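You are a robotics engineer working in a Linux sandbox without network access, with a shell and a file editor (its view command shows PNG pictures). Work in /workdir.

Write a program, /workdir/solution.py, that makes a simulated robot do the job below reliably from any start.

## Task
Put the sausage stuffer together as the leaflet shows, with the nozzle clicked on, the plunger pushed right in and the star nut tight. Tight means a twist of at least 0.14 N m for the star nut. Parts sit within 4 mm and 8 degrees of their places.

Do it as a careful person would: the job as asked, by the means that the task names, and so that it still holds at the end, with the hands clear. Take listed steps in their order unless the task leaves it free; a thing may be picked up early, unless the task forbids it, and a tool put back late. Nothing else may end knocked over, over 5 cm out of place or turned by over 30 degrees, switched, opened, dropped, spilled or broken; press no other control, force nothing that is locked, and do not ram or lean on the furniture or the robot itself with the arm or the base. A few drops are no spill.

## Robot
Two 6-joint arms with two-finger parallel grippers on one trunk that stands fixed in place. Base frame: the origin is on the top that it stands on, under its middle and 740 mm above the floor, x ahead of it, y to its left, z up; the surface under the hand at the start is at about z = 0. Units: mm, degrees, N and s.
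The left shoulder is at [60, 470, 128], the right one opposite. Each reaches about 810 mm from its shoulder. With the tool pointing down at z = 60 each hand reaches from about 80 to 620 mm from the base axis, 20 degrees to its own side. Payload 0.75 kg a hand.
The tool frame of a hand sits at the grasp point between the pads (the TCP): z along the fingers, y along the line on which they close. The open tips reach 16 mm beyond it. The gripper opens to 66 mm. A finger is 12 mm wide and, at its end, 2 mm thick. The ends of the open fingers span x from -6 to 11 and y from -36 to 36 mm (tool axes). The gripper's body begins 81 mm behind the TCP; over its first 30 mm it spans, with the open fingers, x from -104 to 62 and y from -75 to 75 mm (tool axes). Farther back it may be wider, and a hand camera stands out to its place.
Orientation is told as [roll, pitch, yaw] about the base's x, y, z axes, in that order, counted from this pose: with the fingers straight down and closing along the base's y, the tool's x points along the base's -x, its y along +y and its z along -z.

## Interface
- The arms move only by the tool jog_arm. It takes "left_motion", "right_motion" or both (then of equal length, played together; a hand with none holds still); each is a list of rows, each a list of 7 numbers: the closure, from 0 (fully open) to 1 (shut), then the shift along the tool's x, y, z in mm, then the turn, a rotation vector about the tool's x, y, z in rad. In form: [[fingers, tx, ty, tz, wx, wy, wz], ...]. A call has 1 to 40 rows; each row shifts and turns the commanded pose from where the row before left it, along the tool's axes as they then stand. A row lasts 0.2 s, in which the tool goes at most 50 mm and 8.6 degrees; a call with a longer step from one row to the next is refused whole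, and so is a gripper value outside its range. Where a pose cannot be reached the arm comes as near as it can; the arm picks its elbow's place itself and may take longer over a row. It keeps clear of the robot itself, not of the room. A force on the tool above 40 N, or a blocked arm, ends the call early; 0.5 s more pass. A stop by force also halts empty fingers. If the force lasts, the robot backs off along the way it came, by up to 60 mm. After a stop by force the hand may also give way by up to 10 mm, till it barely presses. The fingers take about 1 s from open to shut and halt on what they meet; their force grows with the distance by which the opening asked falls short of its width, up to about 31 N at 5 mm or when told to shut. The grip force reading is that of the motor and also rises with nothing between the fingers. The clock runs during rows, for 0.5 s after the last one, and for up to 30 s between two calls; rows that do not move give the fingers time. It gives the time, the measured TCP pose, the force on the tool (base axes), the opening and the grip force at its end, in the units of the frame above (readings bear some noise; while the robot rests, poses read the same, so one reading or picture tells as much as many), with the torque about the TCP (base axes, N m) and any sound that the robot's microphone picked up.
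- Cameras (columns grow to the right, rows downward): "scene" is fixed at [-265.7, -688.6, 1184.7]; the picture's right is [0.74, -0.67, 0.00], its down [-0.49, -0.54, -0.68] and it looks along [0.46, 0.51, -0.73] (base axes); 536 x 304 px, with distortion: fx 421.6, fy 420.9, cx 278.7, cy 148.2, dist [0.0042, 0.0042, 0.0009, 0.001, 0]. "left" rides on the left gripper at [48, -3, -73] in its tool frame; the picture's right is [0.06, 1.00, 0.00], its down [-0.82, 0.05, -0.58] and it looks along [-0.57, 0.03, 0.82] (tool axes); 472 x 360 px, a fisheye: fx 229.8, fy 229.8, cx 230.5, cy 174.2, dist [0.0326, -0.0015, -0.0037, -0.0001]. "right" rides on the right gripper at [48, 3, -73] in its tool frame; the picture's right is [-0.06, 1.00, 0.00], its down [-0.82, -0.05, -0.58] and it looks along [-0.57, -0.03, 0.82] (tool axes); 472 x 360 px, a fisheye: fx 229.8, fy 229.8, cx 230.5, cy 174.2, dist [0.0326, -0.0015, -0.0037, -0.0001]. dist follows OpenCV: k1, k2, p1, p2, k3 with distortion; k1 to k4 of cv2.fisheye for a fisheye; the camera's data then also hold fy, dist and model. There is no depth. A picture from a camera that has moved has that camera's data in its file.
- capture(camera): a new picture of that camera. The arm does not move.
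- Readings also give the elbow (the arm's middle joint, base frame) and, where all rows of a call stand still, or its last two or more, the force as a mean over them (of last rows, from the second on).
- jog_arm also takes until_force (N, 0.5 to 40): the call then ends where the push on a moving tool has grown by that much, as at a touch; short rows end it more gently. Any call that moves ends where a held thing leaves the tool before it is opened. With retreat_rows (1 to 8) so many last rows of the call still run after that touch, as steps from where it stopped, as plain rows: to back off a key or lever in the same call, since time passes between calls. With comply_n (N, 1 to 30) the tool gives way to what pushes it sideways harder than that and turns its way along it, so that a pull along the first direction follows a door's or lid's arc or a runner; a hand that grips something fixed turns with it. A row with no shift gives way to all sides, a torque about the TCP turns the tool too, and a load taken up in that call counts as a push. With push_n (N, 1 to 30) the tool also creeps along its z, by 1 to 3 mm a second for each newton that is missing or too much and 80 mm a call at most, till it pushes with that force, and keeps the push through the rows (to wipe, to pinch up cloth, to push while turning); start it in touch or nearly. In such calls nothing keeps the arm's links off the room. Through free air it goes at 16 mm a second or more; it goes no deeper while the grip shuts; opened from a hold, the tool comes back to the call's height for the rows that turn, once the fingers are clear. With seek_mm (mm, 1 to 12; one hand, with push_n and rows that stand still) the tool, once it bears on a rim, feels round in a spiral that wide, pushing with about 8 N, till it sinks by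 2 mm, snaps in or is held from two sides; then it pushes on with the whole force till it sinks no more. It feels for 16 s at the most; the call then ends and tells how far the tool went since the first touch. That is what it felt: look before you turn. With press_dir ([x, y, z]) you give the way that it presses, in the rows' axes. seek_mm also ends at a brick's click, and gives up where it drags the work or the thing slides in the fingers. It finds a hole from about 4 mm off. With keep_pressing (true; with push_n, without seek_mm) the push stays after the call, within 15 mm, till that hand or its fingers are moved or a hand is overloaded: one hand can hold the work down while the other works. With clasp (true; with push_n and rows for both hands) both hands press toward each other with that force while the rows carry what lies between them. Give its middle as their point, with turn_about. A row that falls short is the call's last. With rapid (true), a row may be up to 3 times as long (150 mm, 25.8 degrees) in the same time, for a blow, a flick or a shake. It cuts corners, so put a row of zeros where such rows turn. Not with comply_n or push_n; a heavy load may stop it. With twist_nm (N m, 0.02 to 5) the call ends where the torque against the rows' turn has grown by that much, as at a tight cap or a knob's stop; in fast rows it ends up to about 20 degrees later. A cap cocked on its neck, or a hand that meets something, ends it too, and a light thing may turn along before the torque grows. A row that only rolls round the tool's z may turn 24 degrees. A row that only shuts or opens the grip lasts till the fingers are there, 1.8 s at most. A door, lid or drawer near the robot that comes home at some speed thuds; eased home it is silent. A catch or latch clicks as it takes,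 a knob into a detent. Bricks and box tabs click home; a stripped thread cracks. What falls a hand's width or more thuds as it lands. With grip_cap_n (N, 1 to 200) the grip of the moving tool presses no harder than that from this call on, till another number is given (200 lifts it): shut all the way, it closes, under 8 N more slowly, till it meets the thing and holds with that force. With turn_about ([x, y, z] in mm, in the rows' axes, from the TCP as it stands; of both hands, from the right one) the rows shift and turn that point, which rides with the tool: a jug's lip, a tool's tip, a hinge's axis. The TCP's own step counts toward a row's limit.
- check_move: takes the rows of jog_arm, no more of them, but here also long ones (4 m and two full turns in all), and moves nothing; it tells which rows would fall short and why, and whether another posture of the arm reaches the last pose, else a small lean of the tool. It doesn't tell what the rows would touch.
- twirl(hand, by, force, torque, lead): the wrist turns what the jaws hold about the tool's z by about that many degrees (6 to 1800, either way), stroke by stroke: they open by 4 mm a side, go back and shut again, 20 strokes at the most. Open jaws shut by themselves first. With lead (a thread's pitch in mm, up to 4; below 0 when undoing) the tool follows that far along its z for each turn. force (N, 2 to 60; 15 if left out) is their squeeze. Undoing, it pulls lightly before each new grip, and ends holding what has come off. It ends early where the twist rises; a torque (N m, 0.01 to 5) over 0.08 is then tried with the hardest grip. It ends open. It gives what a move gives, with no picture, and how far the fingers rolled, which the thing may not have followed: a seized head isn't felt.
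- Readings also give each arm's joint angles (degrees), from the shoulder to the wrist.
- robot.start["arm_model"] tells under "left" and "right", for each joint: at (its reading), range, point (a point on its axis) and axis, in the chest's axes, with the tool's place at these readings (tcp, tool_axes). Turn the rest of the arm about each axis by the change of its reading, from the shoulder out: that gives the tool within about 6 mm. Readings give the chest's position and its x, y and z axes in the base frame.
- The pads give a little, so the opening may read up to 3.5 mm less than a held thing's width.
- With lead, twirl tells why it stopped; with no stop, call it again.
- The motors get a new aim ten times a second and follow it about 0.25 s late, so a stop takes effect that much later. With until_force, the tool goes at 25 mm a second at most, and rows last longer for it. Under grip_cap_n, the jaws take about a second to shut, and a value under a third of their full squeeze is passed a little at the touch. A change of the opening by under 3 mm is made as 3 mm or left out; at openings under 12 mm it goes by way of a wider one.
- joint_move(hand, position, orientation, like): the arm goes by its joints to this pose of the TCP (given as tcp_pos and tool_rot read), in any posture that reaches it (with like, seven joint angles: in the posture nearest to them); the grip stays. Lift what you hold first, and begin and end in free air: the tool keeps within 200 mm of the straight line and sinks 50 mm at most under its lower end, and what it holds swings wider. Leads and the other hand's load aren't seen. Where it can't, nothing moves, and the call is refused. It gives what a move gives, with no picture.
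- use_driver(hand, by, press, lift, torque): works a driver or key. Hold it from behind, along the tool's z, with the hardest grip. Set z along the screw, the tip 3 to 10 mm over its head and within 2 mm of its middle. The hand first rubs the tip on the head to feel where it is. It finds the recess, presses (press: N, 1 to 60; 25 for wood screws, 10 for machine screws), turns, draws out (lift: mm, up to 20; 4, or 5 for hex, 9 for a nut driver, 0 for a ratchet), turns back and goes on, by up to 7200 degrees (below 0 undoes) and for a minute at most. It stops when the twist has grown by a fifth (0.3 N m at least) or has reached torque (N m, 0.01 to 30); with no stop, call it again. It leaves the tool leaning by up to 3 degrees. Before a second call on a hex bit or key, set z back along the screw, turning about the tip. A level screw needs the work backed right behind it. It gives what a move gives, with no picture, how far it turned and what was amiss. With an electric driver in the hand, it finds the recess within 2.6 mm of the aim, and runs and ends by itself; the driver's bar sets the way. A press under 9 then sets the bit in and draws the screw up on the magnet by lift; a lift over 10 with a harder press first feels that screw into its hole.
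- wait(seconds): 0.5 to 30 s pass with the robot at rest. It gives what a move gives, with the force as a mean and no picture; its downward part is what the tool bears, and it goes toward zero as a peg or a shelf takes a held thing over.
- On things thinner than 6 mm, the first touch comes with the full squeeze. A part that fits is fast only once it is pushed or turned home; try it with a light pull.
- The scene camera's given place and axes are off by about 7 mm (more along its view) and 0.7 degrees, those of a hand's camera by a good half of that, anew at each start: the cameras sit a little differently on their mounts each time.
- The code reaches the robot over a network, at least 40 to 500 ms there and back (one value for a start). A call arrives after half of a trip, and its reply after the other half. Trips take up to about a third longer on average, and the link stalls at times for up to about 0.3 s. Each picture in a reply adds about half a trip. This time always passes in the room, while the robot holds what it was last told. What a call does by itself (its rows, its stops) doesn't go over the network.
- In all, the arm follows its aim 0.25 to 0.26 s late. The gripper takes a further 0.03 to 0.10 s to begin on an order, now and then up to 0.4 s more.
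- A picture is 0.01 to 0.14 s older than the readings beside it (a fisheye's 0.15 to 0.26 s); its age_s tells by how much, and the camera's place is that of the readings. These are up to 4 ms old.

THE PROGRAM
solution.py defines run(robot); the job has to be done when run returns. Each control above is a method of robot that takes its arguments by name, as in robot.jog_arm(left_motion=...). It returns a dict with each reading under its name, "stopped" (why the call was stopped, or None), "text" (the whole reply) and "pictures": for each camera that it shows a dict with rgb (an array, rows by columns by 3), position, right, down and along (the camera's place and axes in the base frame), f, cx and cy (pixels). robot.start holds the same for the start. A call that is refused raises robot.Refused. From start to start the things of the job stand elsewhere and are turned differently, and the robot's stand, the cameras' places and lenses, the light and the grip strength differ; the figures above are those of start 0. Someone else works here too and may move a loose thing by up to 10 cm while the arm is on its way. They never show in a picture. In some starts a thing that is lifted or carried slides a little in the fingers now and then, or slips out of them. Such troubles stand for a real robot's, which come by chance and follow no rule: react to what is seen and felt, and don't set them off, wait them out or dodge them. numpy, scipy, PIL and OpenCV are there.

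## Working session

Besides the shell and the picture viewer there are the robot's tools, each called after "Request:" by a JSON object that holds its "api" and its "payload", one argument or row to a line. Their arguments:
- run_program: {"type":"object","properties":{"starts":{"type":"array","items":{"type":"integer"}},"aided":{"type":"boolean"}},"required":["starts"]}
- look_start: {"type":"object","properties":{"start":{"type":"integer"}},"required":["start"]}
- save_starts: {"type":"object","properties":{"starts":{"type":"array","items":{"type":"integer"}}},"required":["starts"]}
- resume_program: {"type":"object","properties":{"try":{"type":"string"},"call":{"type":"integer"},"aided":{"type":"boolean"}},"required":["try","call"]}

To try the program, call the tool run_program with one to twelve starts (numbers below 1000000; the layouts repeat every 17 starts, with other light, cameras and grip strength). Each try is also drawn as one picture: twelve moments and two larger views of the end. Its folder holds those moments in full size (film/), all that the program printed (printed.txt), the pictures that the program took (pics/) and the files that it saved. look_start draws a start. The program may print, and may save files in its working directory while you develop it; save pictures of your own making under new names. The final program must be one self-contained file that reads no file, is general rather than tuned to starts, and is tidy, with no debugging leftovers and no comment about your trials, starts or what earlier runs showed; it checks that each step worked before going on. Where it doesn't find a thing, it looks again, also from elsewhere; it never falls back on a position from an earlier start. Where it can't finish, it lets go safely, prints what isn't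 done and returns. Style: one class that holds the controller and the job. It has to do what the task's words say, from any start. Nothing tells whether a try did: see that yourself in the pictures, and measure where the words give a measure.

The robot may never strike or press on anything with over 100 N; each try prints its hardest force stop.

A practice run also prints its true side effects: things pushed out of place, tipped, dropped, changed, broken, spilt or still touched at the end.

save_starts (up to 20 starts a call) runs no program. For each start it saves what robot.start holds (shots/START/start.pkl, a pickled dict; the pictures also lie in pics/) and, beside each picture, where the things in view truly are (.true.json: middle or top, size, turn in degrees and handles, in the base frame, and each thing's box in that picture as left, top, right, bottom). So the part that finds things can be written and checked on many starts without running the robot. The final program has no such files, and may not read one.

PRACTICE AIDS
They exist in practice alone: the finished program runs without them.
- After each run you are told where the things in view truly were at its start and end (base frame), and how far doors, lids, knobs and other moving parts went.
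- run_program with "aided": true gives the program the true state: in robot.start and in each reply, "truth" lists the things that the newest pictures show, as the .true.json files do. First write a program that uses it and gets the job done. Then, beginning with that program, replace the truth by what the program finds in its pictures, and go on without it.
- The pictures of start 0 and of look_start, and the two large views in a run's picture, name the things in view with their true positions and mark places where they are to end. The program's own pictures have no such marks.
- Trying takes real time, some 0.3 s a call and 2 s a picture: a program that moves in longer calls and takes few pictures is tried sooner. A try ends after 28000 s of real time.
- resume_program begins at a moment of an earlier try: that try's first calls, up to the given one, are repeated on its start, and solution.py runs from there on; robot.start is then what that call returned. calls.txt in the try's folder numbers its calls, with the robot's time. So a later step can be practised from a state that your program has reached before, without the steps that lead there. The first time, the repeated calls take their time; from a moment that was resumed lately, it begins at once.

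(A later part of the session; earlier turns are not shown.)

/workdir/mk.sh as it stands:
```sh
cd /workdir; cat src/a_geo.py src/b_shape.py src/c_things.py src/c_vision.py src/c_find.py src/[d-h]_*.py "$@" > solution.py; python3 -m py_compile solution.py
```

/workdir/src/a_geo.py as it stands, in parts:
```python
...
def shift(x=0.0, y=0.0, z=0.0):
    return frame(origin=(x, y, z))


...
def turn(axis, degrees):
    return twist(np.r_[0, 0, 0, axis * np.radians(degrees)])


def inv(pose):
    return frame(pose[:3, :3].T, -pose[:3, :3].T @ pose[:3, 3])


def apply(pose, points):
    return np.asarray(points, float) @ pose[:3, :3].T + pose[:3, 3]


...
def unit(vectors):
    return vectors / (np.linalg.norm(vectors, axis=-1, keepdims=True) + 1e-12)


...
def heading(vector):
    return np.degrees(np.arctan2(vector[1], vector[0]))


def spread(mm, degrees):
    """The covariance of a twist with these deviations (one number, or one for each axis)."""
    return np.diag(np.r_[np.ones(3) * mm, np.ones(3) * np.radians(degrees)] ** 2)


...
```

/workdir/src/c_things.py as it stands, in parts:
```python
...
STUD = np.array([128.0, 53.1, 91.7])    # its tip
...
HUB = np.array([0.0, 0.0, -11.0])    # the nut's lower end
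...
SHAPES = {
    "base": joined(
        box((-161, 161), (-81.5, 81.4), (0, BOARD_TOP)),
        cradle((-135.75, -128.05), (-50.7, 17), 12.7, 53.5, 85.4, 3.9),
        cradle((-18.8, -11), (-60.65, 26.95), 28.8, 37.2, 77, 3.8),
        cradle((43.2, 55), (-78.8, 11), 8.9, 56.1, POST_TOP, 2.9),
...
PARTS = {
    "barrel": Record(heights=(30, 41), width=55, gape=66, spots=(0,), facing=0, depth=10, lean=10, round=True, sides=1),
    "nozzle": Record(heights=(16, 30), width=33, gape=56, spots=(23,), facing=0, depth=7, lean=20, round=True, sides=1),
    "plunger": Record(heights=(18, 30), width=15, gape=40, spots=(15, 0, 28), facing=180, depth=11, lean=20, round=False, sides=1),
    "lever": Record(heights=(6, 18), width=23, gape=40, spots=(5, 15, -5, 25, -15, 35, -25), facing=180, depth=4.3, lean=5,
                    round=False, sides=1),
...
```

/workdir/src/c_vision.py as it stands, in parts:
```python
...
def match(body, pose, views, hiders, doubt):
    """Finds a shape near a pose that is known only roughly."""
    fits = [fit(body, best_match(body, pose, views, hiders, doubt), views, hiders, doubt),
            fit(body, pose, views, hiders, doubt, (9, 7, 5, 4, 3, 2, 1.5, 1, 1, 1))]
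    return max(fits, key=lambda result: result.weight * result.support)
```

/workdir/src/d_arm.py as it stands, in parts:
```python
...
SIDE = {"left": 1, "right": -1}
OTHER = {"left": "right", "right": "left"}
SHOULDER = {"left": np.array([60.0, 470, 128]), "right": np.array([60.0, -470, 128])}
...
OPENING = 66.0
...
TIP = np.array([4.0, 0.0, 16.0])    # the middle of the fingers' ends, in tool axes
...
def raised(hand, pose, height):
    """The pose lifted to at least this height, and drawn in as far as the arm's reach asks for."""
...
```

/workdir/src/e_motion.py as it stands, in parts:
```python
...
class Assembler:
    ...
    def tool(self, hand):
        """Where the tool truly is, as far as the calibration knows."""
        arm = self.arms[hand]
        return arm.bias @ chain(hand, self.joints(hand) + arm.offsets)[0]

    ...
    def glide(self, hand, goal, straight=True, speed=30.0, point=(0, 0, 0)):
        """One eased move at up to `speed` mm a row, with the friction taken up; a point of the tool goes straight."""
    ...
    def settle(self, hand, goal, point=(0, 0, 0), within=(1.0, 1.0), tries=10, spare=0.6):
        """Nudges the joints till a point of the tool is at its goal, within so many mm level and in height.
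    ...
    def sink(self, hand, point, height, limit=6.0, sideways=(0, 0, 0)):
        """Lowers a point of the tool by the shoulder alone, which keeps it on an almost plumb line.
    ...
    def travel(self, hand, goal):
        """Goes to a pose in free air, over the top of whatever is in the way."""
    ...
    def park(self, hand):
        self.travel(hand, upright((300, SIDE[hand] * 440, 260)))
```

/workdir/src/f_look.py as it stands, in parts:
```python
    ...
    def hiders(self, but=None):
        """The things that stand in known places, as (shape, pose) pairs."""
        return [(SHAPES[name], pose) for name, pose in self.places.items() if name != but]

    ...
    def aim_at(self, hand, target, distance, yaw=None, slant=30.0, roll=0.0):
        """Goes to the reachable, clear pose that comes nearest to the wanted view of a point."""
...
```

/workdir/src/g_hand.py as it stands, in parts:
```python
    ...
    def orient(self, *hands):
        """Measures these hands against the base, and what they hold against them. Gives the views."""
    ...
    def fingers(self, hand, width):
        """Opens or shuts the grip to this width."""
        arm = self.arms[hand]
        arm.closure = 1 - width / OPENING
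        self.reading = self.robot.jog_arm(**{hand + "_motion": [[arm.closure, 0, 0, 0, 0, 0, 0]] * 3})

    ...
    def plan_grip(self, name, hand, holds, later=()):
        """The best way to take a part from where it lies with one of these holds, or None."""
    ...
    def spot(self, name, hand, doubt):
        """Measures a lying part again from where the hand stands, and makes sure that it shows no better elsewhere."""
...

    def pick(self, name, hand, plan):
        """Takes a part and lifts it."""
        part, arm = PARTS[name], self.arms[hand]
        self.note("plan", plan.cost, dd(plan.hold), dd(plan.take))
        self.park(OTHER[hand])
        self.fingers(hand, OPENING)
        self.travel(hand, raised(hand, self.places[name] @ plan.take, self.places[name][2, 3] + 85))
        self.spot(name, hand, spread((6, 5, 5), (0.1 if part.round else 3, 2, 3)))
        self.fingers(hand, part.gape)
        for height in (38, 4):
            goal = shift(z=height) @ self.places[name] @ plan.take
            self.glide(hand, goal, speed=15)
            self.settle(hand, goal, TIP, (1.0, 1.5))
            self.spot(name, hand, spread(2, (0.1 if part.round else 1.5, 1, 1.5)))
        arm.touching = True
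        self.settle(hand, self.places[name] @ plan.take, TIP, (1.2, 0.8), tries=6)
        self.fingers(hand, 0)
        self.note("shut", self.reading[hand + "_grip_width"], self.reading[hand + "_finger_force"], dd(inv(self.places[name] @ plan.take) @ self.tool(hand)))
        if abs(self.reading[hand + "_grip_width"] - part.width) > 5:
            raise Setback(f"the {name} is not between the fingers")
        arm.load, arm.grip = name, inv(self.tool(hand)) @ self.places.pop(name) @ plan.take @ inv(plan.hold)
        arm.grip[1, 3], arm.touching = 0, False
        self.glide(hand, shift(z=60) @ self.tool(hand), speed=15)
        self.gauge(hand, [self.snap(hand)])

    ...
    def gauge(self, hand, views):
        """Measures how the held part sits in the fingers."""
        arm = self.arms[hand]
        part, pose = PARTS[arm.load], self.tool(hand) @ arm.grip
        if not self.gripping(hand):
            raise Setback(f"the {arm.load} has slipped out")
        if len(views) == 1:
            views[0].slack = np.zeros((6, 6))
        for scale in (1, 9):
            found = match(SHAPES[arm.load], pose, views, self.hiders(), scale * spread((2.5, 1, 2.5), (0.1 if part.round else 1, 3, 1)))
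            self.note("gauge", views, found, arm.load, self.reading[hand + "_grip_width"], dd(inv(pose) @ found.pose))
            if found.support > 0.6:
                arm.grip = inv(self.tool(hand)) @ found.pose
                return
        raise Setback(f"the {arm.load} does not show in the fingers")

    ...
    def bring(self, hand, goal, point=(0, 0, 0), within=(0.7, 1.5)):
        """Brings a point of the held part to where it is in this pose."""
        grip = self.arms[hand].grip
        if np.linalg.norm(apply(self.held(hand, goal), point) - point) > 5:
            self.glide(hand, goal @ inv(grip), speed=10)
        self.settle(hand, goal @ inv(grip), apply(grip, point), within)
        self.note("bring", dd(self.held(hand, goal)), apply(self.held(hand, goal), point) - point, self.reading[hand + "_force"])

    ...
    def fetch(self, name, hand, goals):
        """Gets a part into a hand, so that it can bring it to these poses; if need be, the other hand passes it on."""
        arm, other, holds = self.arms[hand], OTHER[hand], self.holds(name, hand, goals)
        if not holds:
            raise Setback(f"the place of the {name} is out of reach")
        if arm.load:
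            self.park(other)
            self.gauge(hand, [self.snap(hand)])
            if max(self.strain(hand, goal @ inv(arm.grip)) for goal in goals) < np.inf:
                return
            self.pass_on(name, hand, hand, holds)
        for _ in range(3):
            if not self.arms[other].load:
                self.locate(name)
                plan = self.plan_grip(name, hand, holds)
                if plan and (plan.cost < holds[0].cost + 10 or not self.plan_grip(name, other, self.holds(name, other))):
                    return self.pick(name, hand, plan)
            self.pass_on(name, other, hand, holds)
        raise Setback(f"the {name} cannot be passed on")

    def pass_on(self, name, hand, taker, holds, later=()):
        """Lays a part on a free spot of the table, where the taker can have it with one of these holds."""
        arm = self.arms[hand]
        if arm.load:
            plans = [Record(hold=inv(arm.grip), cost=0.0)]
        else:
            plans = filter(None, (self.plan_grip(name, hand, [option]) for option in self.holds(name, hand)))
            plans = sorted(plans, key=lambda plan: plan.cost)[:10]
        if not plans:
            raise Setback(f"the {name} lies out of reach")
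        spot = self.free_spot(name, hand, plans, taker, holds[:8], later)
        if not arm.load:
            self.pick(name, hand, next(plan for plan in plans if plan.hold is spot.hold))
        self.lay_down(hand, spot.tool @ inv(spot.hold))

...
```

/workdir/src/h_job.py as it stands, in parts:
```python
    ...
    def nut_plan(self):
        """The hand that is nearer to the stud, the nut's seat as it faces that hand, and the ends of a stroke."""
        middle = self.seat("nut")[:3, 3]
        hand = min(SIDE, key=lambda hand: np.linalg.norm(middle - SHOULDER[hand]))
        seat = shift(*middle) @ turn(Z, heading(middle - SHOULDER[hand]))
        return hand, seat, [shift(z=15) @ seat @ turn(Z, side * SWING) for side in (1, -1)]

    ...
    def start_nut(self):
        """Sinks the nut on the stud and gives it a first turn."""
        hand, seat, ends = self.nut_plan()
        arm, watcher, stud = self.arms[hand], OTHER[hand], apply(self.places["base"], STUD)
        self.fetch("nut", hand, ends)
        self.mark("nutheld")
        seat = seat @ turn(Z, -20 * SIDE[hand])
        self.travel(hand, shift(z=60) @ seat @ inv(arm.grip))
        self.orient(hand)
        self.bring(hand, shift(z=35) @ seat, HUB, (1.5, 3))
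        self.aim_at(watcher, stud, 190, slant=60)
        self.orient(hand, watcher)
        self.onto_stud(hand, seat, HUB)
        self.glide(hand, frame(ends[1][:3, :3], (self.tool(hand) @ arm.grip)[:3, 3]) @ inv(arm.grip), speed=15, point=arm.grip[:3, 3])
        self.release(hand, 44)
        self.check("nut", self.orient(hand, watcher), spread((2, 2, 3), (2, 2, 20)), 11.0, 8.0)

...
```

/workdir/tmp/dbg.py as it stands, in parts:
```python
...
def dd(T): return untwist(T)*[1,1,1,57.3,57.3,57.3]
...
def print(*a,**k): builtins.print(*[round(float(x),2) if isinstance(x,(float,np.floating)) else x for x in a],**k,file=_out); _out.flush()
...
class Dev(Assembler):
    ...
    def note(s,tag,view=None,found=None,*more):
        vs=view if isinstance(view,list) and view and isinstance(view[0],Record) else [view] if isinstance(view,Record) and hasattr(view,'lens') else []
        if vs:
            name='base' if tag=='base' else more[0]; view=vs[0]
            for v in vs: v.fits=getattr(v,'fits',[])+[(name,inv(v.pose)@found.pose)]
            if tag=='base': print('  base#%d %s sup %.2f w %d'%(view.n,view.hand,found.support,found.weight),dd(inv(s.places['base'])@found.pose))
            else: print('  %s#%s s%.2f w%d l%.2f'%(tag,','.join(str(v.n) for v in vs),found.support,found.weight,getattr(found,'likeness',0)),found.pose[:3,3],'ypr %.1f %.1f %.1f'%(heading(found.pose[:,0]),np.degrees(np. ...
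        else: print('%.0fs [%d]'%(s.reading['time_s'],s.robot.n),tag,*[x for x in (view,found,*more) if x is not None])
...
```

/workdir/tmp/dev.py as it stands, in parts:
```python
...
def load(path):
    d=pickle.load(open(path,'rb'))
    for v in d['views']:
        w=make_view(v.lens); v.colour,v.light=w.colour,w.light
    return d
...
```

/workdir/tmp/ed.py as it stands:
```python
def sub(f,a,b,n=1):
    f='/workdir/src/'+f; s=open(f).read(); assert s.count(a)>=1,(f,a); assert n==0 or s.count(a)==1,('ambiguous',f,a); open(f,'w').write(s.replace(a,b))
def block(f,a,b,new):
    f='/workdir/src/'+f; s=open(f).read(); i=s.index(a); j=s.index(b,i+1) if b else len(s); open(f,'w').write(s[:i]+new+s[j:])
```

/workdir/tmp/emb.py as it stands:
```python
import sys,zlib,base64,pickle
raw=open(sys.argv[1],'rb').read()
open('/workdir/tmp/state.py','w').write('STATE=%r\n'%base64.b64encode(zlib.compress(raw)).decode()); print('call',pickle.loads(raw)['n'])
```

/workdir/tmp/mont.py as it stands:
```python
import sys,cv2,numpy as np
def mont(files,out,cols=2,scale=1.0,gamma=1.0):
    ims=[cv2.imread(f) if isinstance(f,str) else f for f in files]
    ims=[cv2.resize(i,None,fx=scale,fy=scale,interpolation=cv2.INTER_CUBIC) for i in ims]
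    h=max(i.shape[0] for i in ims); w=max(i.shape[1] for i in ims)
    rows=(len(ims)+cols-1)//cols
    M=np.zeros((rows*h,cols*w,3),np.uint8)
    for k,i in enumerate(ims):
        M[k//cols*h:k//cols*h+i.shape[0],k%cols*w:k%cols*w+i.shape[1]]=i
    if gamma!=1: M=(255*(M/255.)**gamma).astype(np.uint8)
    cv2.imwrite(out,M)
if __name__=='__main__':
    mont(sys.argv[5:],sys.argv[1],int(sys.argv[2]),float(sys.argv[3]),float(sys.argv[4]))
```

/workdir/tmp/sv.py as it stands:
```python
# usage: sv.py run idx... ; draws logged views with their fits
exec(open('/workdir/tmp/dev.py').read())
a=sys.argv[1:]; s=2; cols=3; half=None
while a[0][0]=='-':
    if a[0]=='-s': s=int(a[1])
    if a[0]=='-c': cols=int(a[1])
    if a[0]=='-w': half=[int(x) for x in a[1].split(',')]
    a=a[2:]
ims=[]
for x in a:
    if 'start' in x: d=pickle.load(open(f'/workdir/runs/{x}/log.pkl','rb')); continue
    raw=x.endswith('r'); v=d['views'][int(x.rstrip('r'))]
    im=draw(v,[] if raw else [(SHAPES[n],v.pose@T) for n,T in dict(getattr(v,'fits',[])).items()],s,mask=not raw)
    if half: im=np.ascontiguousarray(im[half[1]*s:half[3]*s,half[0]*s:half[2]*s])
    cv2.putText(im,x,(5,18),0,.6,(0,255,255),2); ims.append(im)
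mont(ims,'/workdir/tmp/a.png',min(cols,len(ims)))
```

```bash
cd /workdir; cat > tmp/y1.py <<'E'
exec(open('/workdir/tmp/dev.py').read())
d=pickle.load(open('/workdir/runs/030_start4/log.pkl','rb'))
print({h:a.offsets for h,a in d['arms'].items()})
for n,k,a,r in d['calls']:
    if 340<=n<=366 or 392<=n<=396 or 953<=n<=955:
        if k=='jog_arm': print(n,r['right_joint angles'],r['right_tcp_pos'],r['right_elbow'],r['right_force'],'reach' in r['text'])
E
python3 tmp/y1.py; python3 tmp/sv.py -c 3 -s 1 030_start4 56 57 58 59 61 62
```

```text
{'left': array([-0.22, -0.11,  0.37, -0.53, -0.29, -0.27]), 'right': array([-0.1 , -0.1 ,  0.12,  1.15, -1.35, -0.3 ])}
340 [75.7, 0.3, 0.0, 98.2, 4.7, 108.1, 14.1] [111.3, -206.1, 205.1] [75.0, -411.0, 427.8] [-1.3, -2.9, -1.6] False
341 [75.2, -15.7, 0.0, 129.8, 4.0, 54.0, 11.4] [123.7, -185.1, 115.7] [54.0, -493.0, 433.1] [1.3, 5.1, 1.3] False
344 [75.2, -15.9, 0.0, 130.1, 4.0, 53.6, 11.3] [123.6, -185.4, 115.1] [54.0, -493.9, 432.7] [2.0, 4.2, -0.6] False
345 [76.7, -13.5, 0.0, 133.3, 1.4, 47.6, 13.5] [124.0, -185.4, 89.7] [57.0, -481.9, 433.9] [0.5, 0.3, 3.0] True
346 [76.7, -13.5, 0.0, 133.3, 1.3, 47.6, 13.5] [124.0, -185.5, 89.3] [57.0, -481.9, 433.9] [-0.1, 0.2, 3.7] True
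347 [76.7, -13.4, 0.0, 133.4, 1.3, 47.6, 13.5] [123.7, -185.4, 89.1] [57.0, -481.9, 433.9] [0.2, -0.9, 1.6] True
348 [76.7, -13.4, 0.0, 133.4, 1.3, 47.5, 13.5] [123.6, -185.5, 89.0] [57.0, -481.0, 434.0] [0.7, 0.4, 2.5] True
349 [76.7, -13.4, 0.0, 133.4, 1.3, 47.5, 13.5] [123.6, -185.7, 88.8] [57.0, -481.0, 434.0] [0.0, 1.0, 1.8] True
350 [76.7, -13.4, 0.0, 133.5, 1.3, 47.5, 13.5] [123.6, -185.8, 88.6] [57.0, -481.0, 434.0] [0.3, 0.0, 2.2] True
351 [76.7, -13.4, 0.0, 133.5, 1.3, 47.5, 13.5] [123.8, -185.8, 88.6] [57.0, -481.0, 434.0] [-0.3, 0.5, 1.3] True
352 [76.7, -13.4, 0.0, 133.5, 1.3, 47.5, 13.5] [123.8, -185.9, 88.4] [57.0, -481.0, 434.0] [0.7, 0.6, 2.4] True
353 [76.7, -13.4, 0.0, 133.5, 1.3, 47.5, 13.5] [123.8, -186.0, 88.3] [57.0, -481.0, 434.0] [0.0, -0.8, 1.0] True
354 [76.7, -13.4, 0.0, 133.5, 1.3, 47.5, 13.5] [123.8, -186.1, 88.2] [57.0, -481.0, 434.0] [1.2, -0.2, 2.0] True
355 [76.7, -13.4, 0.0, 133.6, 1.3, 47.5, 13.5] [123.7, -186.1, 88.1] [57.0, -481.0, 434.0] [0.3, 0.0, 0.9] True
358 [76.7, -13.4, 0.0, 133.6, 1.3, 47.4, 13.5] [123.5, -186.3, 87.6] [57.0, -481.0, 434.0] [-0.3, 0.2, 1.8] True
359 [76.7, -13.4, 0.0, 133.6, 1.3, 47.4, 13.5] [123.5, -186.4, 87.4] [57.0, -481.0, 434.0] [-0.7, -0.9, 0.7] False
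360 [76.7, -13.4, 0.0, 133.6, 1.3, 47.4, 13.5] [123.5, -186.5, 87.3] [57.0, -481.0, 434.0] [-0.1, 0.0, 0.6] False
361 [76.7, -13.3, 0.0, 133.7, 1.3, 47.4, 13.5] [123.4, -186.8, 87.1] [57.0, -481.0, 434.0] [-0.4, -0.9, 1.8] False
362 [76.9, -13.2, 0.0, 133.7, 0.9, 47.4, 14.0] [123.4, -187.0, 86.3] [57.9, -480.1, 434.1] [-0.2, -1.8, 0.1] False
363 [76.9, -13.2, 0.0, 133.7, 0.8, 47.4, 14.0] [123.6, -187.0, 86.3] [57.9, -480.1, 434.1] [0.6, 1.2, -1.7] True
364 [76.9, -13.2, 0.0, 133.7, 0.8, 47.4, 14.0] [123.6, -186.9, 86.4] [57.9, -480.1, 434.1] [1.6, 0.2, -0.9] False
365 [76.9, -13.2, 0.0, 133.6, 0.8, 47.4, 14.0] [123.6, -186.9, 86.5] [57.9, -480.1, 434.1] [0.4, 0.1, -1.0] False
366 [77.0, -13.2, 0.0, 133.6, 0.8, 47.4, 14.0] [123.6, -186.8, 86.6] [57.9, -480.1, 434.1] [0.1, 0.2, -1.2] False
392 [76.7, -2.7, 0.0, 132.9, 0.6, 40.3, 12.9] [129.3, -170.5, 39.7] [70.0, -426.1, 430.0] [0.7, 1.8, 1.5] False
393 [76.7, -2.7, 0.0, 133.2, 0.6, 40.0, 12.9] [129.3, -171.0, 38.6] [70.0, -426.1, 430.0] [0.0, 1.7, 2.5] False
394 [76.7, -2.7, 0.0, 133.2, 0.7, 39.9, 13.1] [129.4, -171.0, 38.5] [71.1, -425.9, 429.9] [0.1, 0.0, 4.8] False
395 [76.7, -8.7, 0.0, 128.1, 0.2, 51.4, 13.5] [130.2, -171.3, 89.2] [63.0, -457.2, 434.1] [0.0, 0.2, -5.0] True
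953 [46.4, 24.7, 0.0, 80.3, 8.1, 64.0, -39.0] [392.1, -84.4, 104.2] [183.9, -340.1, 376.0] [4.0, 3.2, 2.7] False
954 [46.4, 24.6, 0.0, 80.3, 8.1, 63.9, -39.0] [392.1, -84.4, 104.2] [183.9, -340.1, 376.0] [0.9, 1.7, 1.3] True
955 [45.2, 26.4, 0.0, 77.5, 10.4, 67.6, -50.0] [394.0, -85.8, 103.7] [191.1, -337.8, 370.1] [-5.2, -4.0, -1.5] False
```

View /workdir/tmp/a.png

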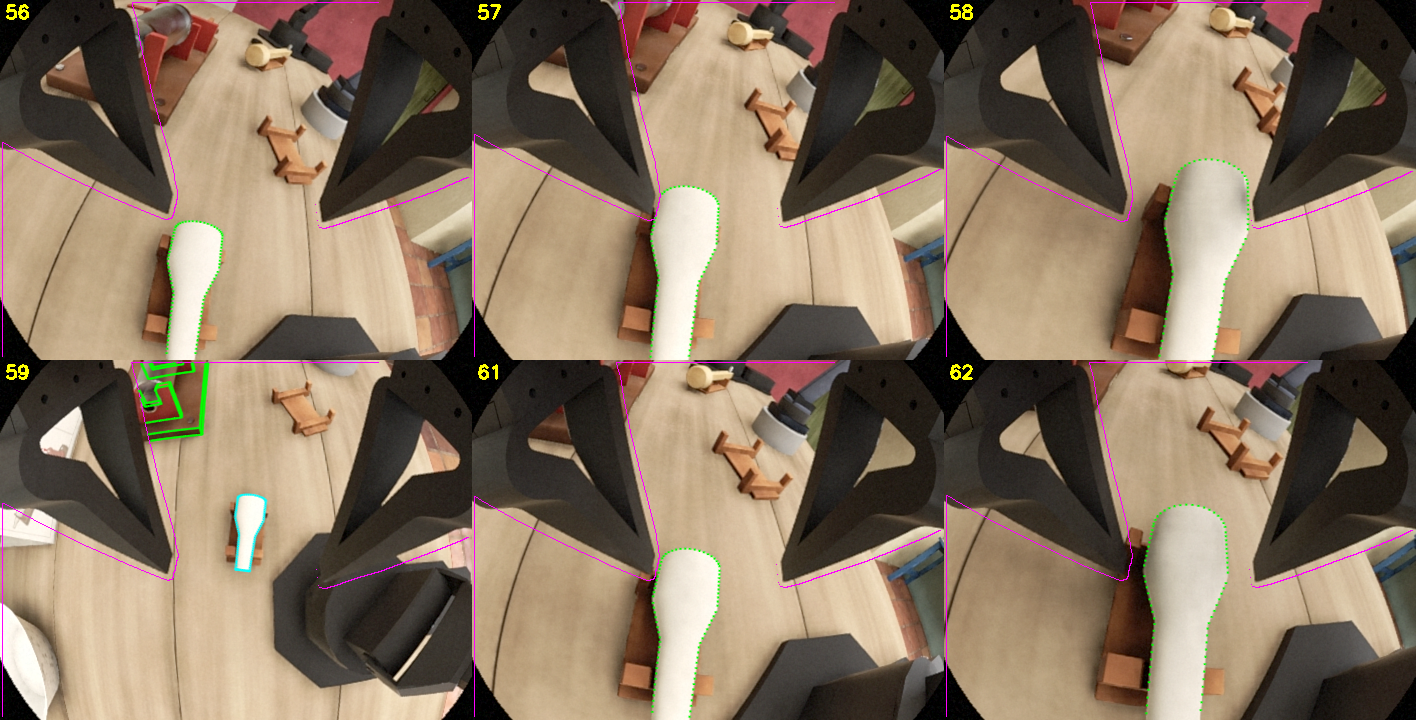

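```bash
cd /workdir; for r in 031_start17 031_start14; do awk '/MARK survey/{f=1} f{print} /MARK fit_barrel/{if(f)exit}' runs/$r/dbg.txt | sed 's/  */ /g' | cut -c1-150 | grep -a "\] down\|Setb\|part#\|bring"; done; for r in runs/027_start* runs/03[01]_start*; do awk '/MARK survey/{f=1} f{print} /MARK fit_barrel/{if(f)exit}' $r/dbg.txt | sed 's/  */ /g' | grep -a "\] down" | sed -n 2p | cut -c1-100; done
```

```text
179s [101] bring [ 0.6 -1.3 -2.3 -0.4 0.4 -0.5] [ 0.6 -1.3 -2.3] [4.6, -4.2, -0.7]
185s [107] bring [ 0. 0.1 -0.6 -0.2 0.4 0.1] [ 0. 0.1 -0.2] [-3.0, 2.9, -3.2]
187s [110] down [-0. 0.2 25.9 -0.1 0.3 0. ] [7.9, -6.9, -2.0]
191s [115] down [-0.2 0.7 19.5 -0.8 0.9 0.2] [-5.0, 3.0, -3.5]
192s [116] down [ 1.4 0.8 19. -0.6 0.5 0.3] [3.3, -2.4, 0.7]
194s [117] down [ 1.5 0.4 14.7 -0. -0.3 0.5] [-0.7, 1.4, 6.5]
199s [124] down [ 0.8 0.5 14.6 -0.2 4.8 0.3] [-5.0, 3.4, 9.1]
204s [129] down [ 0.7 0.4 14.2 -0.5 4.7 0.4] [-5.5, 8.1, 7.7]
207s [133] down [ 0.8 0.5 14.1 -0.9 4.6 0.4] [-7.5, 6.3, 4.8]
Setback while seating the barrel: the barrel jams in the cradles
222s [146] bring [ 0.1 -0.7 0.3 0.6 -0.3 0.1] [ 0.1 -0.7 0.3] [0.5, -0.1, 0.3]
224s [147] bring [ 0. -0.5 -0.4 0.3 -0. -0.3] [ 0. -0.2 -0.4] [1.9, -1.7, 1.1]
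226s [150] down [-0.6 -1.4 28.7 -0.2 -0.1 -0.3] [5.5, -5.8, -1.6]
232s [157] down [-0.5 -1.7 19.8 -0.9 0.4 -0.2] [0.0, -2.1, 1.4]
233s [158] down [-0.2 -0. 17.3 -0.2 0.2 -0.1] [6.0, -4.4, -1.4]
235s [159] down [ 0.4 -0.7 4.1 -0.2 0.1 -0.2] [1.0, -1.1, -0.2]
237s [163] down [-0.1 -0.2 0.8 -0.3 0.6 -0.1] [0.2, -0.9, 6.5]
 part#36 s0.79 w142 l0.00 [419.5 119.8 68.1] ypr -90.2 -0.4 -0.3 barrel [-0.2 -0.3 0.4 -0.3 0.4 -0.2]
163s [91] bring [ 0.7 0.5 -0.7 -0.5 0.1 0.1] [ 0.7 0.5 -0.7] [0.5, -0.3, -0.1]
172s [102] bring [ 0.8 -0.6 -0.4 0.3 -0.3 0.1] [ 0.8 -0.7 -0.7] [5.4, -6.2, -2.5]
175s [105] down [-0.7 -2. 29.9 0.1 -0. 0.1] [7.3, -7.7, -3.0]
181s [114] down [ 0.2 -3. 22.7 -0.5 1.3 0.2] [-0.8, -1.9, 2.0]
Setback while seating the barrel: the barrel's collar rests on the cradle
194s [126] bring [ 0.7 -0. -0.9 -0.3 -0. -0. ] [ 0.7 -0. -0.9] [-3.2, 1.9, -2.8]
200s [132] bring [-0.1 -0.7 0.5 -0.4 0.7 -0.2] [-0.1 -0.5 1.2] [-5.4, 4.1, -3.3]
202s [135] down [-0. -0.3 27.6 -0.4 0.4 -0.2] [5.8, -5.7, -2.1]
206s [141] down [ 0.2 -1.4 19.5 -1.1 1.4 -0. ] [-3.3, 0.4, -0.7]
208s [142] down [ 1.2 0.2 15.4 -0.8 0.6 0. ] [5.5, -5.3, -2.4]
209s [143] down [ 1.4 0.6 7. -0.1 -0.1 0.3] [3.9, -3.8, -2.0]
214s [150] down [-0.3 0.4 0.8 -0.6 0.5 0.4] [-7.7, 5.4, 5.1]
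 part#33 s0.79 w151 l0.00 [420.8 126.5 68. ] ypr -88.8 -0.4 -0.6 barrel [ 0.2 0.7 0.3 -0.6 0.4 0.3]
192s [107] down [-0.4 -0.8 19.9 -0.5 0.8 0.2] [-3.1, 0.7, -1.0]
230s [110] down [-0.5 -1.6 20.2 -1.2 0.8 0.3] [-2.2, 2.2, -1.9]
218s [110] down [-0.2 -1.8 20.6 -0.5 0.7 0.1] [-0.1, -3.3, 1.4]
188s [116] down [ 0.1 -0.9 18.1 -1.2 0.9 -0.1] [-3.0, 0.2, -1.6]
182s [109] down [-0.1 -1. 19.3 -1.2 0.9 0.2] [-1.3, -0.8, -0.6]
178s [103] down [ 0.1 -1.4 19.7 -0.8 1.5 0. ] [-5.6, 1.8, -2.9]
253s [120] down [-0.5 -0.6 18.8 -0.4 0.7 0.3] [-2.8, 0.6, -1.1]
212s [110] down [-0.4 -1.7 20.7 -0.7 0.1 0.1] [7.0, -7.5, -2.7]
188s [110] down [-0.4 0.4 20.7 -1.1 0.6 0.3] [-4.9, 0.9, -2.0]
223s [110] down [-0.2 -0.5 18.5 -1.3 1.1 0.1] [-4.0, 1.8, -2.7]
186s [104] down [-0.2 -2.1 19.3 -0.7 0.6 -0.6] [7.8, -8.0, -3.1]
189s [111] down [-0.2 0.1 19.4 -1.2 0.6 0.1] [-2.7, 0.8, -2.0]
212s [116] down [-0.5 -0.5 20. -1.2 0.9 0.2] [-4.7, 3.3, -2.9]
207s [115] down [-1.3 1.4 21.3 -0.6 1.5 0.1] [-4.5, 1.3, -0.5]
181s [114] down [ 0.2 -3. 22.7 -0.5 1.3 0.2] [-0.8, -1.9, 2.0]
182s [117] down [-0.3 -0.1 18.4 -1. 1.1 0.2] [-3.0, 0.3, -0.8]
191s [115] down [-0.2 0.7 19.5 -0.8 0.9 0.2] [-5.0, 3.0, -3.5]
214s [107] down [-0.2 0.5 19. -0.7 0.4 0.1] [-4.7, 1.3, -1.6]
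```

```bash
cd /workdir; python3 tmp/sv.py -c 3 -s 1 031_start12 122 123 124 125 126 127; grep -a "leaflet" runs/031_start12/dbg.txt | head; cat > tmp/y1.py <<'E'
exec(open('/workdir/tmp/dev.py').read())
d=pickle.load(open('/workdir/runs/031_start12/log.pkl','rb'))
print(d['places']['leaflet'])
for n,k,a,r in d['calls']:
    if 675<=n<=706:
        if k=='jog_arm': print(n,r['left_tcp_pos'],r['left_tool_rot'],r['left_force'])
E
python3 tmp/y1.py
```

```text
[[  0.23   0.97  -0.01 568.91]
 [ -0.97   0.23  -0.01 240.15]
 [ -0.01   0.01   1.    -2.51]
 [  0.     0.     0.     1.  ]]
675 [464.3, 160.9, 181.9] [-3.4, 3.2, -37.3] [8.4, -6.5, 2.6]
676 [554.1, 100.6, 111.4] [-1.9, -34.2, -75.7] [1.6, -1.9, 2.2]
677 [553.5, 100.6, 105.4] [-2.2, -34.2, -75.2] [0.1, 0.1, 2.7]
680 [553.3, 100.9, 101.8] [-2.7, -34.1, -75.2] [0.1, -0.4, 1.3]
681 [555.1, 101.3, 69.6] [-1.9, -33.3, -75.2] [1.1, -0.2, 2.1]
682 [555.0, 100.9, 68.1] [-1.9, -33.3, -75.2] [1.3, -0.7, 2.3]
685 [555.1, 94.2, 37.2] [-0.3, -33.4, -76.4] [-0.5, -0.1, 6.3]
686 [555.1, 94.1, 36.9] [-0.4, -33.5, -76.4] [3.5, -3.9, 11.4]
687 [555.0, 95.4, 36.6] [-1.8, -33.8, -74.3] [6.7, -8.7, 5.7]
688 [555.1, 95.6, 36.4] [-2.0, -33.8, -73.9] [11.2, -11.5, 9.3]
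689 [555.1, 95.9, 36.3] [-2.2, -33.8, -73.4] [15.3, -15.2, 7.6]
690 [555.1, 95.7, 36.1] [-2.2, -33.7, -73.4] [10.1, -14.0, 7.9]
691 [555.1, 96.5, 36.3] [-2.0, -33.6, -73.9] [14.7, -17.7, 7.2]
692 [555.0, 98.0, 36.4] [-1.4, -33.1, -75.0] [14.9, -18.1, 4.4]
693 [555.0, 98.4, 36.4] [-1.2, -33.0, -75.3] [13.0, -18.9, 7.7]
694 [555.2, 98.4, 36.8] [-0.4, -33.3, -76.2] [15.5, -19.7, 10.2]
695 [555.2, 98.5, 36.5] [-0.8, -33.6, -75.7] [14.5, -19.0, 12.4]
698 [555.8, 100.3, 36.3] [-0.3, -33.8, -75.1] [10.9, -14.9, 15.2]
699 [555.7, 100.4, 36.3] [-0.3, -33.9, -75.1] [9.6, -15.1, 16.1]
700 [555.7, 100.4, 36.3] [-0.3, -33.9, -75.1] [10.0, -15.6, 17.0]
701 [555.7, 100.4, 36.3] [-0.3, -33.9, -75.0] [10.2, -15.1, 16.4]
702 [556.2, 101.4, 35.5] [-0.3, -34.0, -75.1] [4.5, -11.8, 16.3]
703 [556.2, 101.4, 35.5] [-0.3, -34.0, -75.1] [4.5, -11.2, 14.2]
704 [553.7, 111.8, 25.0] [-0.2, -32.1, -76.8] [-1.5, -2.7, 16.5]
705 [557.1, 136.0, 62.0] [-1.1, -29.8, -76.5] [0.7, 0.1, -4.2]
```

View /workdir/tmp/a.png

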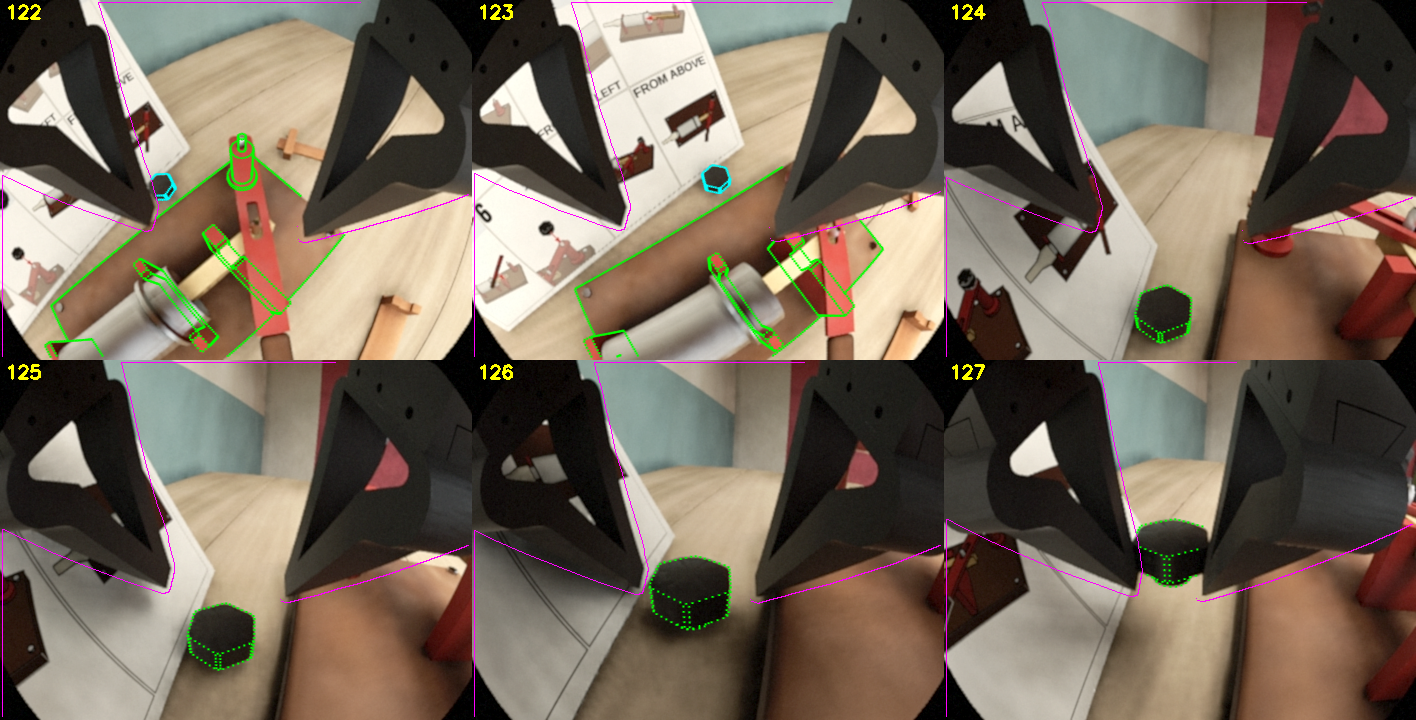

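```bash
cd /workdir; cp -r src tmp/src_old4; cat > tmp/e1.py <<'E'
exec(open('/workdir/tmp/ed.py').read())
sub('src/g_hand.py','''        for scale in (1, 9):
            found = match(SHAPES[arm.load], pose, views, self.hiders(), scale * spread((2.5, 1, 2.5), (0.1 if part.round else 1, 3, 1)))
''','''        slip = spread((2.5, 1, 2.5), (0.1 if part.round else 1, 3, 1 if part.sides == 1 else 6))
        for scale in (1, 9):
            found = match(SHAPES[arm.load], pose, views, self.hiders(), scale * slip)
''')
block('src/g_hand.py','    def pick(self','        arm.touching = True\n        self.settle(hand, self.places','''    def pick(self, name, hand, plan, holds):
        """Takes a part and lifts it. The plan is made anew, with one of these holds, once the hand has seen it closely."""
        part, arm = PARTS[name], self.arms[hand]
        self.note("plan", plan.cost, dd(plan.hold), dd(plan.take))
        self.park(OTHER[hand])
        self.fingers(hand, OPENING)
        self.travel(hand, raised(hand, plan.tool, self.places[name][2, 3] + 85))
        self.spot(name, hand, spread((6, 5, 5), (0.1 if part.round else 3, 2, 3)))
        plan = self.plan_grip(name, hand, holds) or plan
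        self.note("replan", plan.cost, dd(plan.hold), dd(plan.take))
        self.fingers(hand, part.gape)
        up = unit(Z - plan.tool[2, 1] * plan.tool[:3, 1])    # midway between the fingers
        for height in (38, 4):
            goal = shift(*height * up) @ self.places[name] @ plan.take
            self.glide(hand, goal, speed=15)
            self.settle(hand, goal, TIP, (1.0, 1.5))
            self.spot(name, hand, spread(2, (0.1 if part.round else 1.5, 1, 1.5)))
''')
sub('src/g_hand.py','return self.pick(name, hand, plan)','return self.pick(name, hand, plan, holds)')
sub('src/g_hand.py','self.pick(name, hand, next(plan for plan in plans if plan.hold is spot.hold))','''plan = next(plan for plan in plans if plan.hold is spot.hold)
            self.pick(name, hand, plan, [plan])''')
sub('src/h_job.py','self.aim_at(watcher, stud, 190, slant=60)','self.aim_at(watcher, stud, 190, heading(-seat[:, 0]) - 35 * SIDE[hand], 60)')
E
cat tmp/ed.py; python3 tmp/e1.py; grep -n "def pick" -A32 src/g_hand.py | head -40
cat > tmp/x4.py <<'E'
def script(a):
    self=a
    hand, seat, ends = self.nut_plan()
    arm, watcher, stud = self.arms[hand], OTHER[hand], apply(self.places["base"], STUD)
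    seat = seat @ turn(Z, -20 * SIDE[hand])
    self.travel(hand, shift(z=60) @ seat @ inv(arm.grip))
    self.orient(hand)
    self.bring(hand, shift(z=35) @ seat, HUB, (1.5, 3))
    self.aim_at(watcher, stud, 190, heading(-seat[:, 0]) - 35 * SIDE[hand], 60)
    self.orient(hand, watcher)
    mouth=HUB; tip=stud
    across=unit(np.cross(Z,tip-SHOULDER[hand])); radial=np.cross(across,Z)
    for aside in (4*radial,0*X,2*across,-2*across,-2*radial,2*radial,0*X):
        aim = tip + aside
        hover = shift(*aim - apply(seat, mouth)) @ seat
        for height, within in ((10, (1, 2)), (4, (0.4, 1.5)), (4, (0.3, 1.5)), (4, (0.3, 1.5))):
            self.bring(hand, shift(z=height) @ hover, mouth, within)
            self.orient(hand, OTHER[hand])
            miss = apply(self.tool(hand) @ arm.grip, mouth) - aim
            self.note("over", miss@radial,miss@across,miss[2])
            if np.hypot(*miss[:2]) < 0.6 and 1 < miss[2] < 7:
                break
        P=lambda: (apply(self.tool(hand) @ arm.grip, mouth)-tip)@np.c_[radial,across,Z]
        self.sink(hand, apply(arm.grip, mouth), tip[2] - 9, 3)
        self.note("ASIDE",aside@radial,aside@across,P())
        for f in (2.5,-2.5,0):
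            self.sink(hand, apply(arm.grip, mouth), tip[2] - 9, 1, f*across)
            self.note("WIG",f,P())
        self.orient(hand, OTHER[hand])
        self.note("ON", P())
        arm.touching = False
        self.glide(hand, shift(z=12) @ self.tool(hand), speed=8)
E
python3 tmp/emb.py runs/031_start12/state_nutheld.pkl
```

```text
def sub(f,a,b,n=1):
    f='/workdir/src/'+f; s=open(f).read(); assert s.count(a)>=1,(f,a); assert n==0 or s.count(a)==1,('ambiguous',f,a); open(f,'w').write(s.replace(a,b))
def block(f,a,b,new):
    f='/workdir/src/'+f; s=open(f).read(); i=s.index(a); j=s.index(b,i+1) if b else len(s); open(f,'w').write(s[:i]+new+s[j:])
120:    def pick(self, name, hand, plan):
121-        """Takes a part and lifts it."""
122-        part, arm = PARTS[name], self.arms[hand]
123-        self.note("plan", plan.cost, dd(plan.hold), dd(plan.take))
124-        self.park(OTHER[hand])
125-        self.fingers(hand, OPENING)
126-        self.travel(hand, raised(hand, self.places[name] @ plan.take, self.places[name][2, 3] + 85))
127-        self.spot(name, hand, spread((6, 5, 5), (0.1 if part.round else 3, 2, 3)))
128-        self.fingers(hand, part.gape)
129-        for height in (38, 4):
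130-            goal = shift(z=height) @ self.places[name] @ plan.take
131-            self.glide(hand, goal, speed=15)
132-            self.settle(hand, goal, TIP, (1.0, 1.5))
133-            self.spot(name, hand, spread(2, (0.1 if part.round else 1.5, 1, 1.5)))
134-        arm.touching = True
135-        self.settle(hand, self.places[name] @ plan.take, TIP, (1.2, 0.8), tries=6)
136-        self.fingers(hand, 0)
137-        self.note("shut", self.reading[hand + "_grip_width"], self.reading[hand + "_finger_force"], dd(inv(self.places[name] @ plan.take) @ self.tool(hand)))
138-        if abs(self.reading[hand + "_grip_width"] - part.width) > 5:
139-            raise Setback(f"the {name} is not between the fingers")
140-        arm.load, arm.grip = name, inv(self.tool(hand)) @ self.places.pop(name) @ plan.take @ inv(plan.hold)
141-        arm.grip[1, 3], arm.touching = 0, False
142-        self.glide(hand, shift(z=60) @ self.tool(hand), speed=15)
143-        self.gauge(hand, [self.snap(hand)])
144-
145-    def gripping(self, hand):
146-        return abs(self.reading[hand + "_grip_width"] - PARTS[self.arms[hand].load].width) < 5
147-
148-    def gauge(self, hand, views):
149-        """Measures how the held part sits in the fingers."""
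150-        arm = self.arms[hand]
151-        part, pose = PARTS[arm.load], self.tool(hand) @ arm.grip
152-        if not self.gripping(hand):
call 763Traceback (most recent call last):
  File "/workdir/tmp/e1.py", line 2, in <module>
    sub('src/g_hand.py','''        for scale in (1, 9):
    ~~~^^^^^^^^^^^^^^^^^^^^^^^^^^^^^^^^^^^^^^^^^^^^^^^^
                found = match(SHAPES[arm.load], pose, views, self.hiders(), scale * spread((2.5, 1, 2.5), (0.1 if part.round else 1, 3, 1)))
                ^^^^^^^^^^^^^^^^^^^^^^^^^^^^^^^^^^^^^^^^^^^^^^^^^^^^^^^^^^^^^^^^^^^^^^^^^^^^^^^^^^^^^^^^^^^^^^^^^^^^^^^^^^^^^^^^^^^^^^^^^^^^
    ...<2 lines>...
                found = match(SHAPES[arm.load], pose, views, self.hiders(), scale * slip)
                ^^^^^^^^^^^^^^^^^^^^^^^^^^^^^^^^^^^^^^^^^^^^^^^^^^^^^^^^^^^^^^^^^^^^^^^^^
    ''')
    ^^^^
  File "<string>", line 2, in sub
FileNotFoundError: [Errno 2] No such file or directory: '/workdir/src/src/g_hand.py'
```

```bash
cd /workdir; sed -i "s#'src/#'#g" tmp/e1.py; python3 tmp/e1.py; sh mk.sh tmp/state.py tmp/dbg.py tmp/x4.py
```

```text
(no output)
```

Request:
{"api": "resume_program", "payload": {
  "try": "031_start12",
  "call": 763,
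  "aided": true
}}

```text
start 12: the program ran to its end; ended at 1650 s after 471 calls; force stops 0; side effects: st nut is still touched; picture: runs/032_start12/film.png
truly, at the start (base frame, mm): stuffer barrel middle [249.0, 262.0, 42.0], turned 19.0 degrees; plunger middle [230.0, 51.0, 33.0], turned -72.0 degrees; stuffer lever middle [469.0, -169.0, 6.0], turned -135.0 degrees; sausage nozzle middle [404.0, 423.0, 30.0], turned -115.0 degrees; star nut middle [472.0, 357.0, 11.0], turned 23.0 degrees; barrel rest middle [245.0, 263.0, 15.0], turned -71.0 degrees; nozzle rest middle [403.0, 418.0, 13.0], turned -95.0 degrees; plunger rest middle [228.0, 58.0, 14.0], turned -72.0 degrees; leaflet middle [644.0, 251.0, 133.0], turned -81.0 degrees
truly, at the end (base frame, mm): stuffer barrel middle [419.0, 219.0, 68.0], turned -1.0 degrees; plunger middle [420.0, 158.0, 68.0], turned -90.0 degrees; stuffer lever middle [400.0, 80.0, 78.0], turned 145.0 degrees; sausage nozzle middle [419.0, 325.0, 68.0], turned -6.0 degrees; star nut middle [490.0, 14.0, 106.0], turned -37.0 degrees; lever rest middle [426.0, -114.0, 8.0], turned -152.0 degrees; leaflet middle [659.0, 257.0, 133.0], turned -79.0 degrees; plunger rest middle [226.0, 57.0, 14.0], turned -72.0 degrees; barrel rest middle [245.0, 263.0, 15.0], turned -71.0 degrees; nozzle rest middle [403.0, 418.0, 13.0], turned -95.0 degrees
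```

```bash
cd /workdir; grep -a "over\|ASIDE\|WIG\|ON\|aim\|TEXT\|Error" runs/032_start12/dbg.txt | sed 's/  */ /g' | cut -c1-120; grep -a "gauge" runs/032_start12/dbg.txt | head -5;  python3 tmp/sv.py -c 4 -s 2 -w 150,90,320,260 032_start12 141 142 143 144 145 146 147 148 2>&1 | tail -1
```

```text
1152s [769] aim 30 70 228.0
1174s [785] over 0.43 0.3 11.52
1190s [800] over 0.47 0.91 4.32
1204s [814] over -0.52 0.98 4.52
1219s [828] over 1.58 -1.11 4.32
1226s [834] ASIDE 4.0 0.0 [ 7.5 -0.8 -1.5]
1233s [840] WIG 2.5 [ 8.8 11.4 -8.4]
1236s [843] WIG -2.5 [ 9.8 7.3 -8.7]
1236s [843] WIG 0 [ 9.8 7.3 -8.7]
1239s [847] ON [10.2 6.9 -8.9]
1247s [854] over -0.51 0.45 9.41
1262s [869] over 0.25 0.45 7.14
1277s [883] over 0.04 -1.91 4.83
1288s [893] over -0.41 0.31 5.29
1296s [900] ASIDE 0.0 0.0 [-0.4 -0.2 -5.4]
1298s [902] WIG 2.5 [-0.5 -0. -5.4]
1302s [906] WIG -2.5 [-0.3 -0.4 -5.5]
1305s [909] WIG 0 [-0.4 -0.3 -5.5]
1308s [913] ON [-0.8 -0.3 -4.2]
1325s [928] over 1.3 -0.72 9.59
1341s [943] over -1.32 -1.74 6.32
1356s [957] over -0.15 -0.17 4.45
1364s [964] ASIDE 0.0 2.0 [ 4. 1.4 -1.5]
1368s [968] WIG 2.5 [ 8.9 6.5 -1.4]
1373s [973] WIG -2.5 [11.2 3.6 -8.5]
1376s [976] WIG 0 [13.8 3.8 -8.3]
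1379s [980] ON [13.4 4.1 -7.8]
1390s [989] over 2.05 -0.49 10.71
1396s [994] over -1.71 0.7 5.61
1410s [1008] over 0.58 0.71 4.42
1424s [1021] over -0.36 0.24 5.47
1432s [1028] ASIDE -0.0 -2.0 [ 2.1 -1.6 -1. ]
1435s [1031] WIG 2.5 [ 4.7 1.9 -1.1]
1437s [1033] WIG -2.5 [ 6.7 -5. -1.2]
1439s [1035] WIG 0 [ 8. -5.2 -1.1]
1442s [1039] ON [ 7.8 -5. -0.7]
1453s [1048] over -1.3 0.28 9.99
1459s [1054] over 0.58 -0.71 4.36
1468s [1063] over 0.63 -0.33 5.51
1483s [1077] over -0.38 0.76 3.48
1489s [1082] ASIDE -2.0 -0.0 [-1. 0.3 -0.8]
1493s [1085] WIG 2.5 [ 0.1 -0.1 -4.9]
1496s [1088] WIG -2.5 [ 0.3 -0.5 -5. ]
1500s [1092] WIG 0 [ 0.5 -0.4 -5.1]
1503s [1096] ON [ 0.1 -0.3 -4.6]
1512s [1104] over 0.24 0.02 8.5
1518s [1110] over -0.7 -0.41 3.83
1533s [1124] over 2.23 -1.47 3.65
1548s [1138] over 0.54 -0.9 3.34
1556s [1145] ASIDE 2.0 0.0 [ 1.9 -0.9 -4.7]
1560s [1149] WIG 2.5 [ 2. -0.7 -4.8]
1564s [1153] WIG -2.5 [ 2.4 -1.2 -4.8]
1568s [1157] WIG 0 [ 2.3 -1.1 -4.9]
1571s [1161] ON [ 0.3 -0.7 -5. ]
1582s [1171] over -0.55 -0.03 9.5
1594s [1181] over 1.11 -0.33 4.91
1608s [1195] over 1.29 0.09 3.7
1622s [1209] over 2.34 -0.33 7.13
1633s [1218] ASIDE 0.0 0.0 [ 1. -0.3 -5.1]
1637s [1222] WIG 2.5 [ 1.1 -0.1 -5.1]
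1641s [1226] WIG -2.5 [ 1.2 -0.4 -5.1]
1644s [1229] WIG 0 [ 1.3 -0.4 -5.1]
1648s [1233] ON [ 0.3 -0.1 -4.8]
  gauge#0 s0.73 w56 l0.00 [484.   19.2 145. ] ypr -68.2 -1.0 -0.2 nut 31.1 [-0.4 -0.3 -0.3  0.2  0.4 -1.5]
  gauge#1,2 s0.64 w69 l0.00 [484.8  19.5 129.8] ypr -70.9 -0.7 -0.1 nut 31.1 [-0.2  0.  -0.3  0.1  0.3 -3.5]
  gauge#3,4 s0.65 w72 l0.00 [488.7  16.7 116.7] ypr -65.9 0.8 0.5 nut 31.1 [-1.2 -0.3  0.8 -0.1 -0.4  0.7]
  gauge#5,6 s0.62 w67 l0.00 [489.2  17.1 109.5] ypr -66.4 0.8 0.3 nut 31.1 [-0.4  0.1  0.9 -0.1  0.1 -0.2]
  gauge#7,8 s0.61 w64 l0.00 [488.7  17.8 109.7] ypr -65.7 0.0 0.1 nut 31.1 [-0.7 -0.4  0.5  0.  -0.   0.6]
IndexError: list index out of range
```

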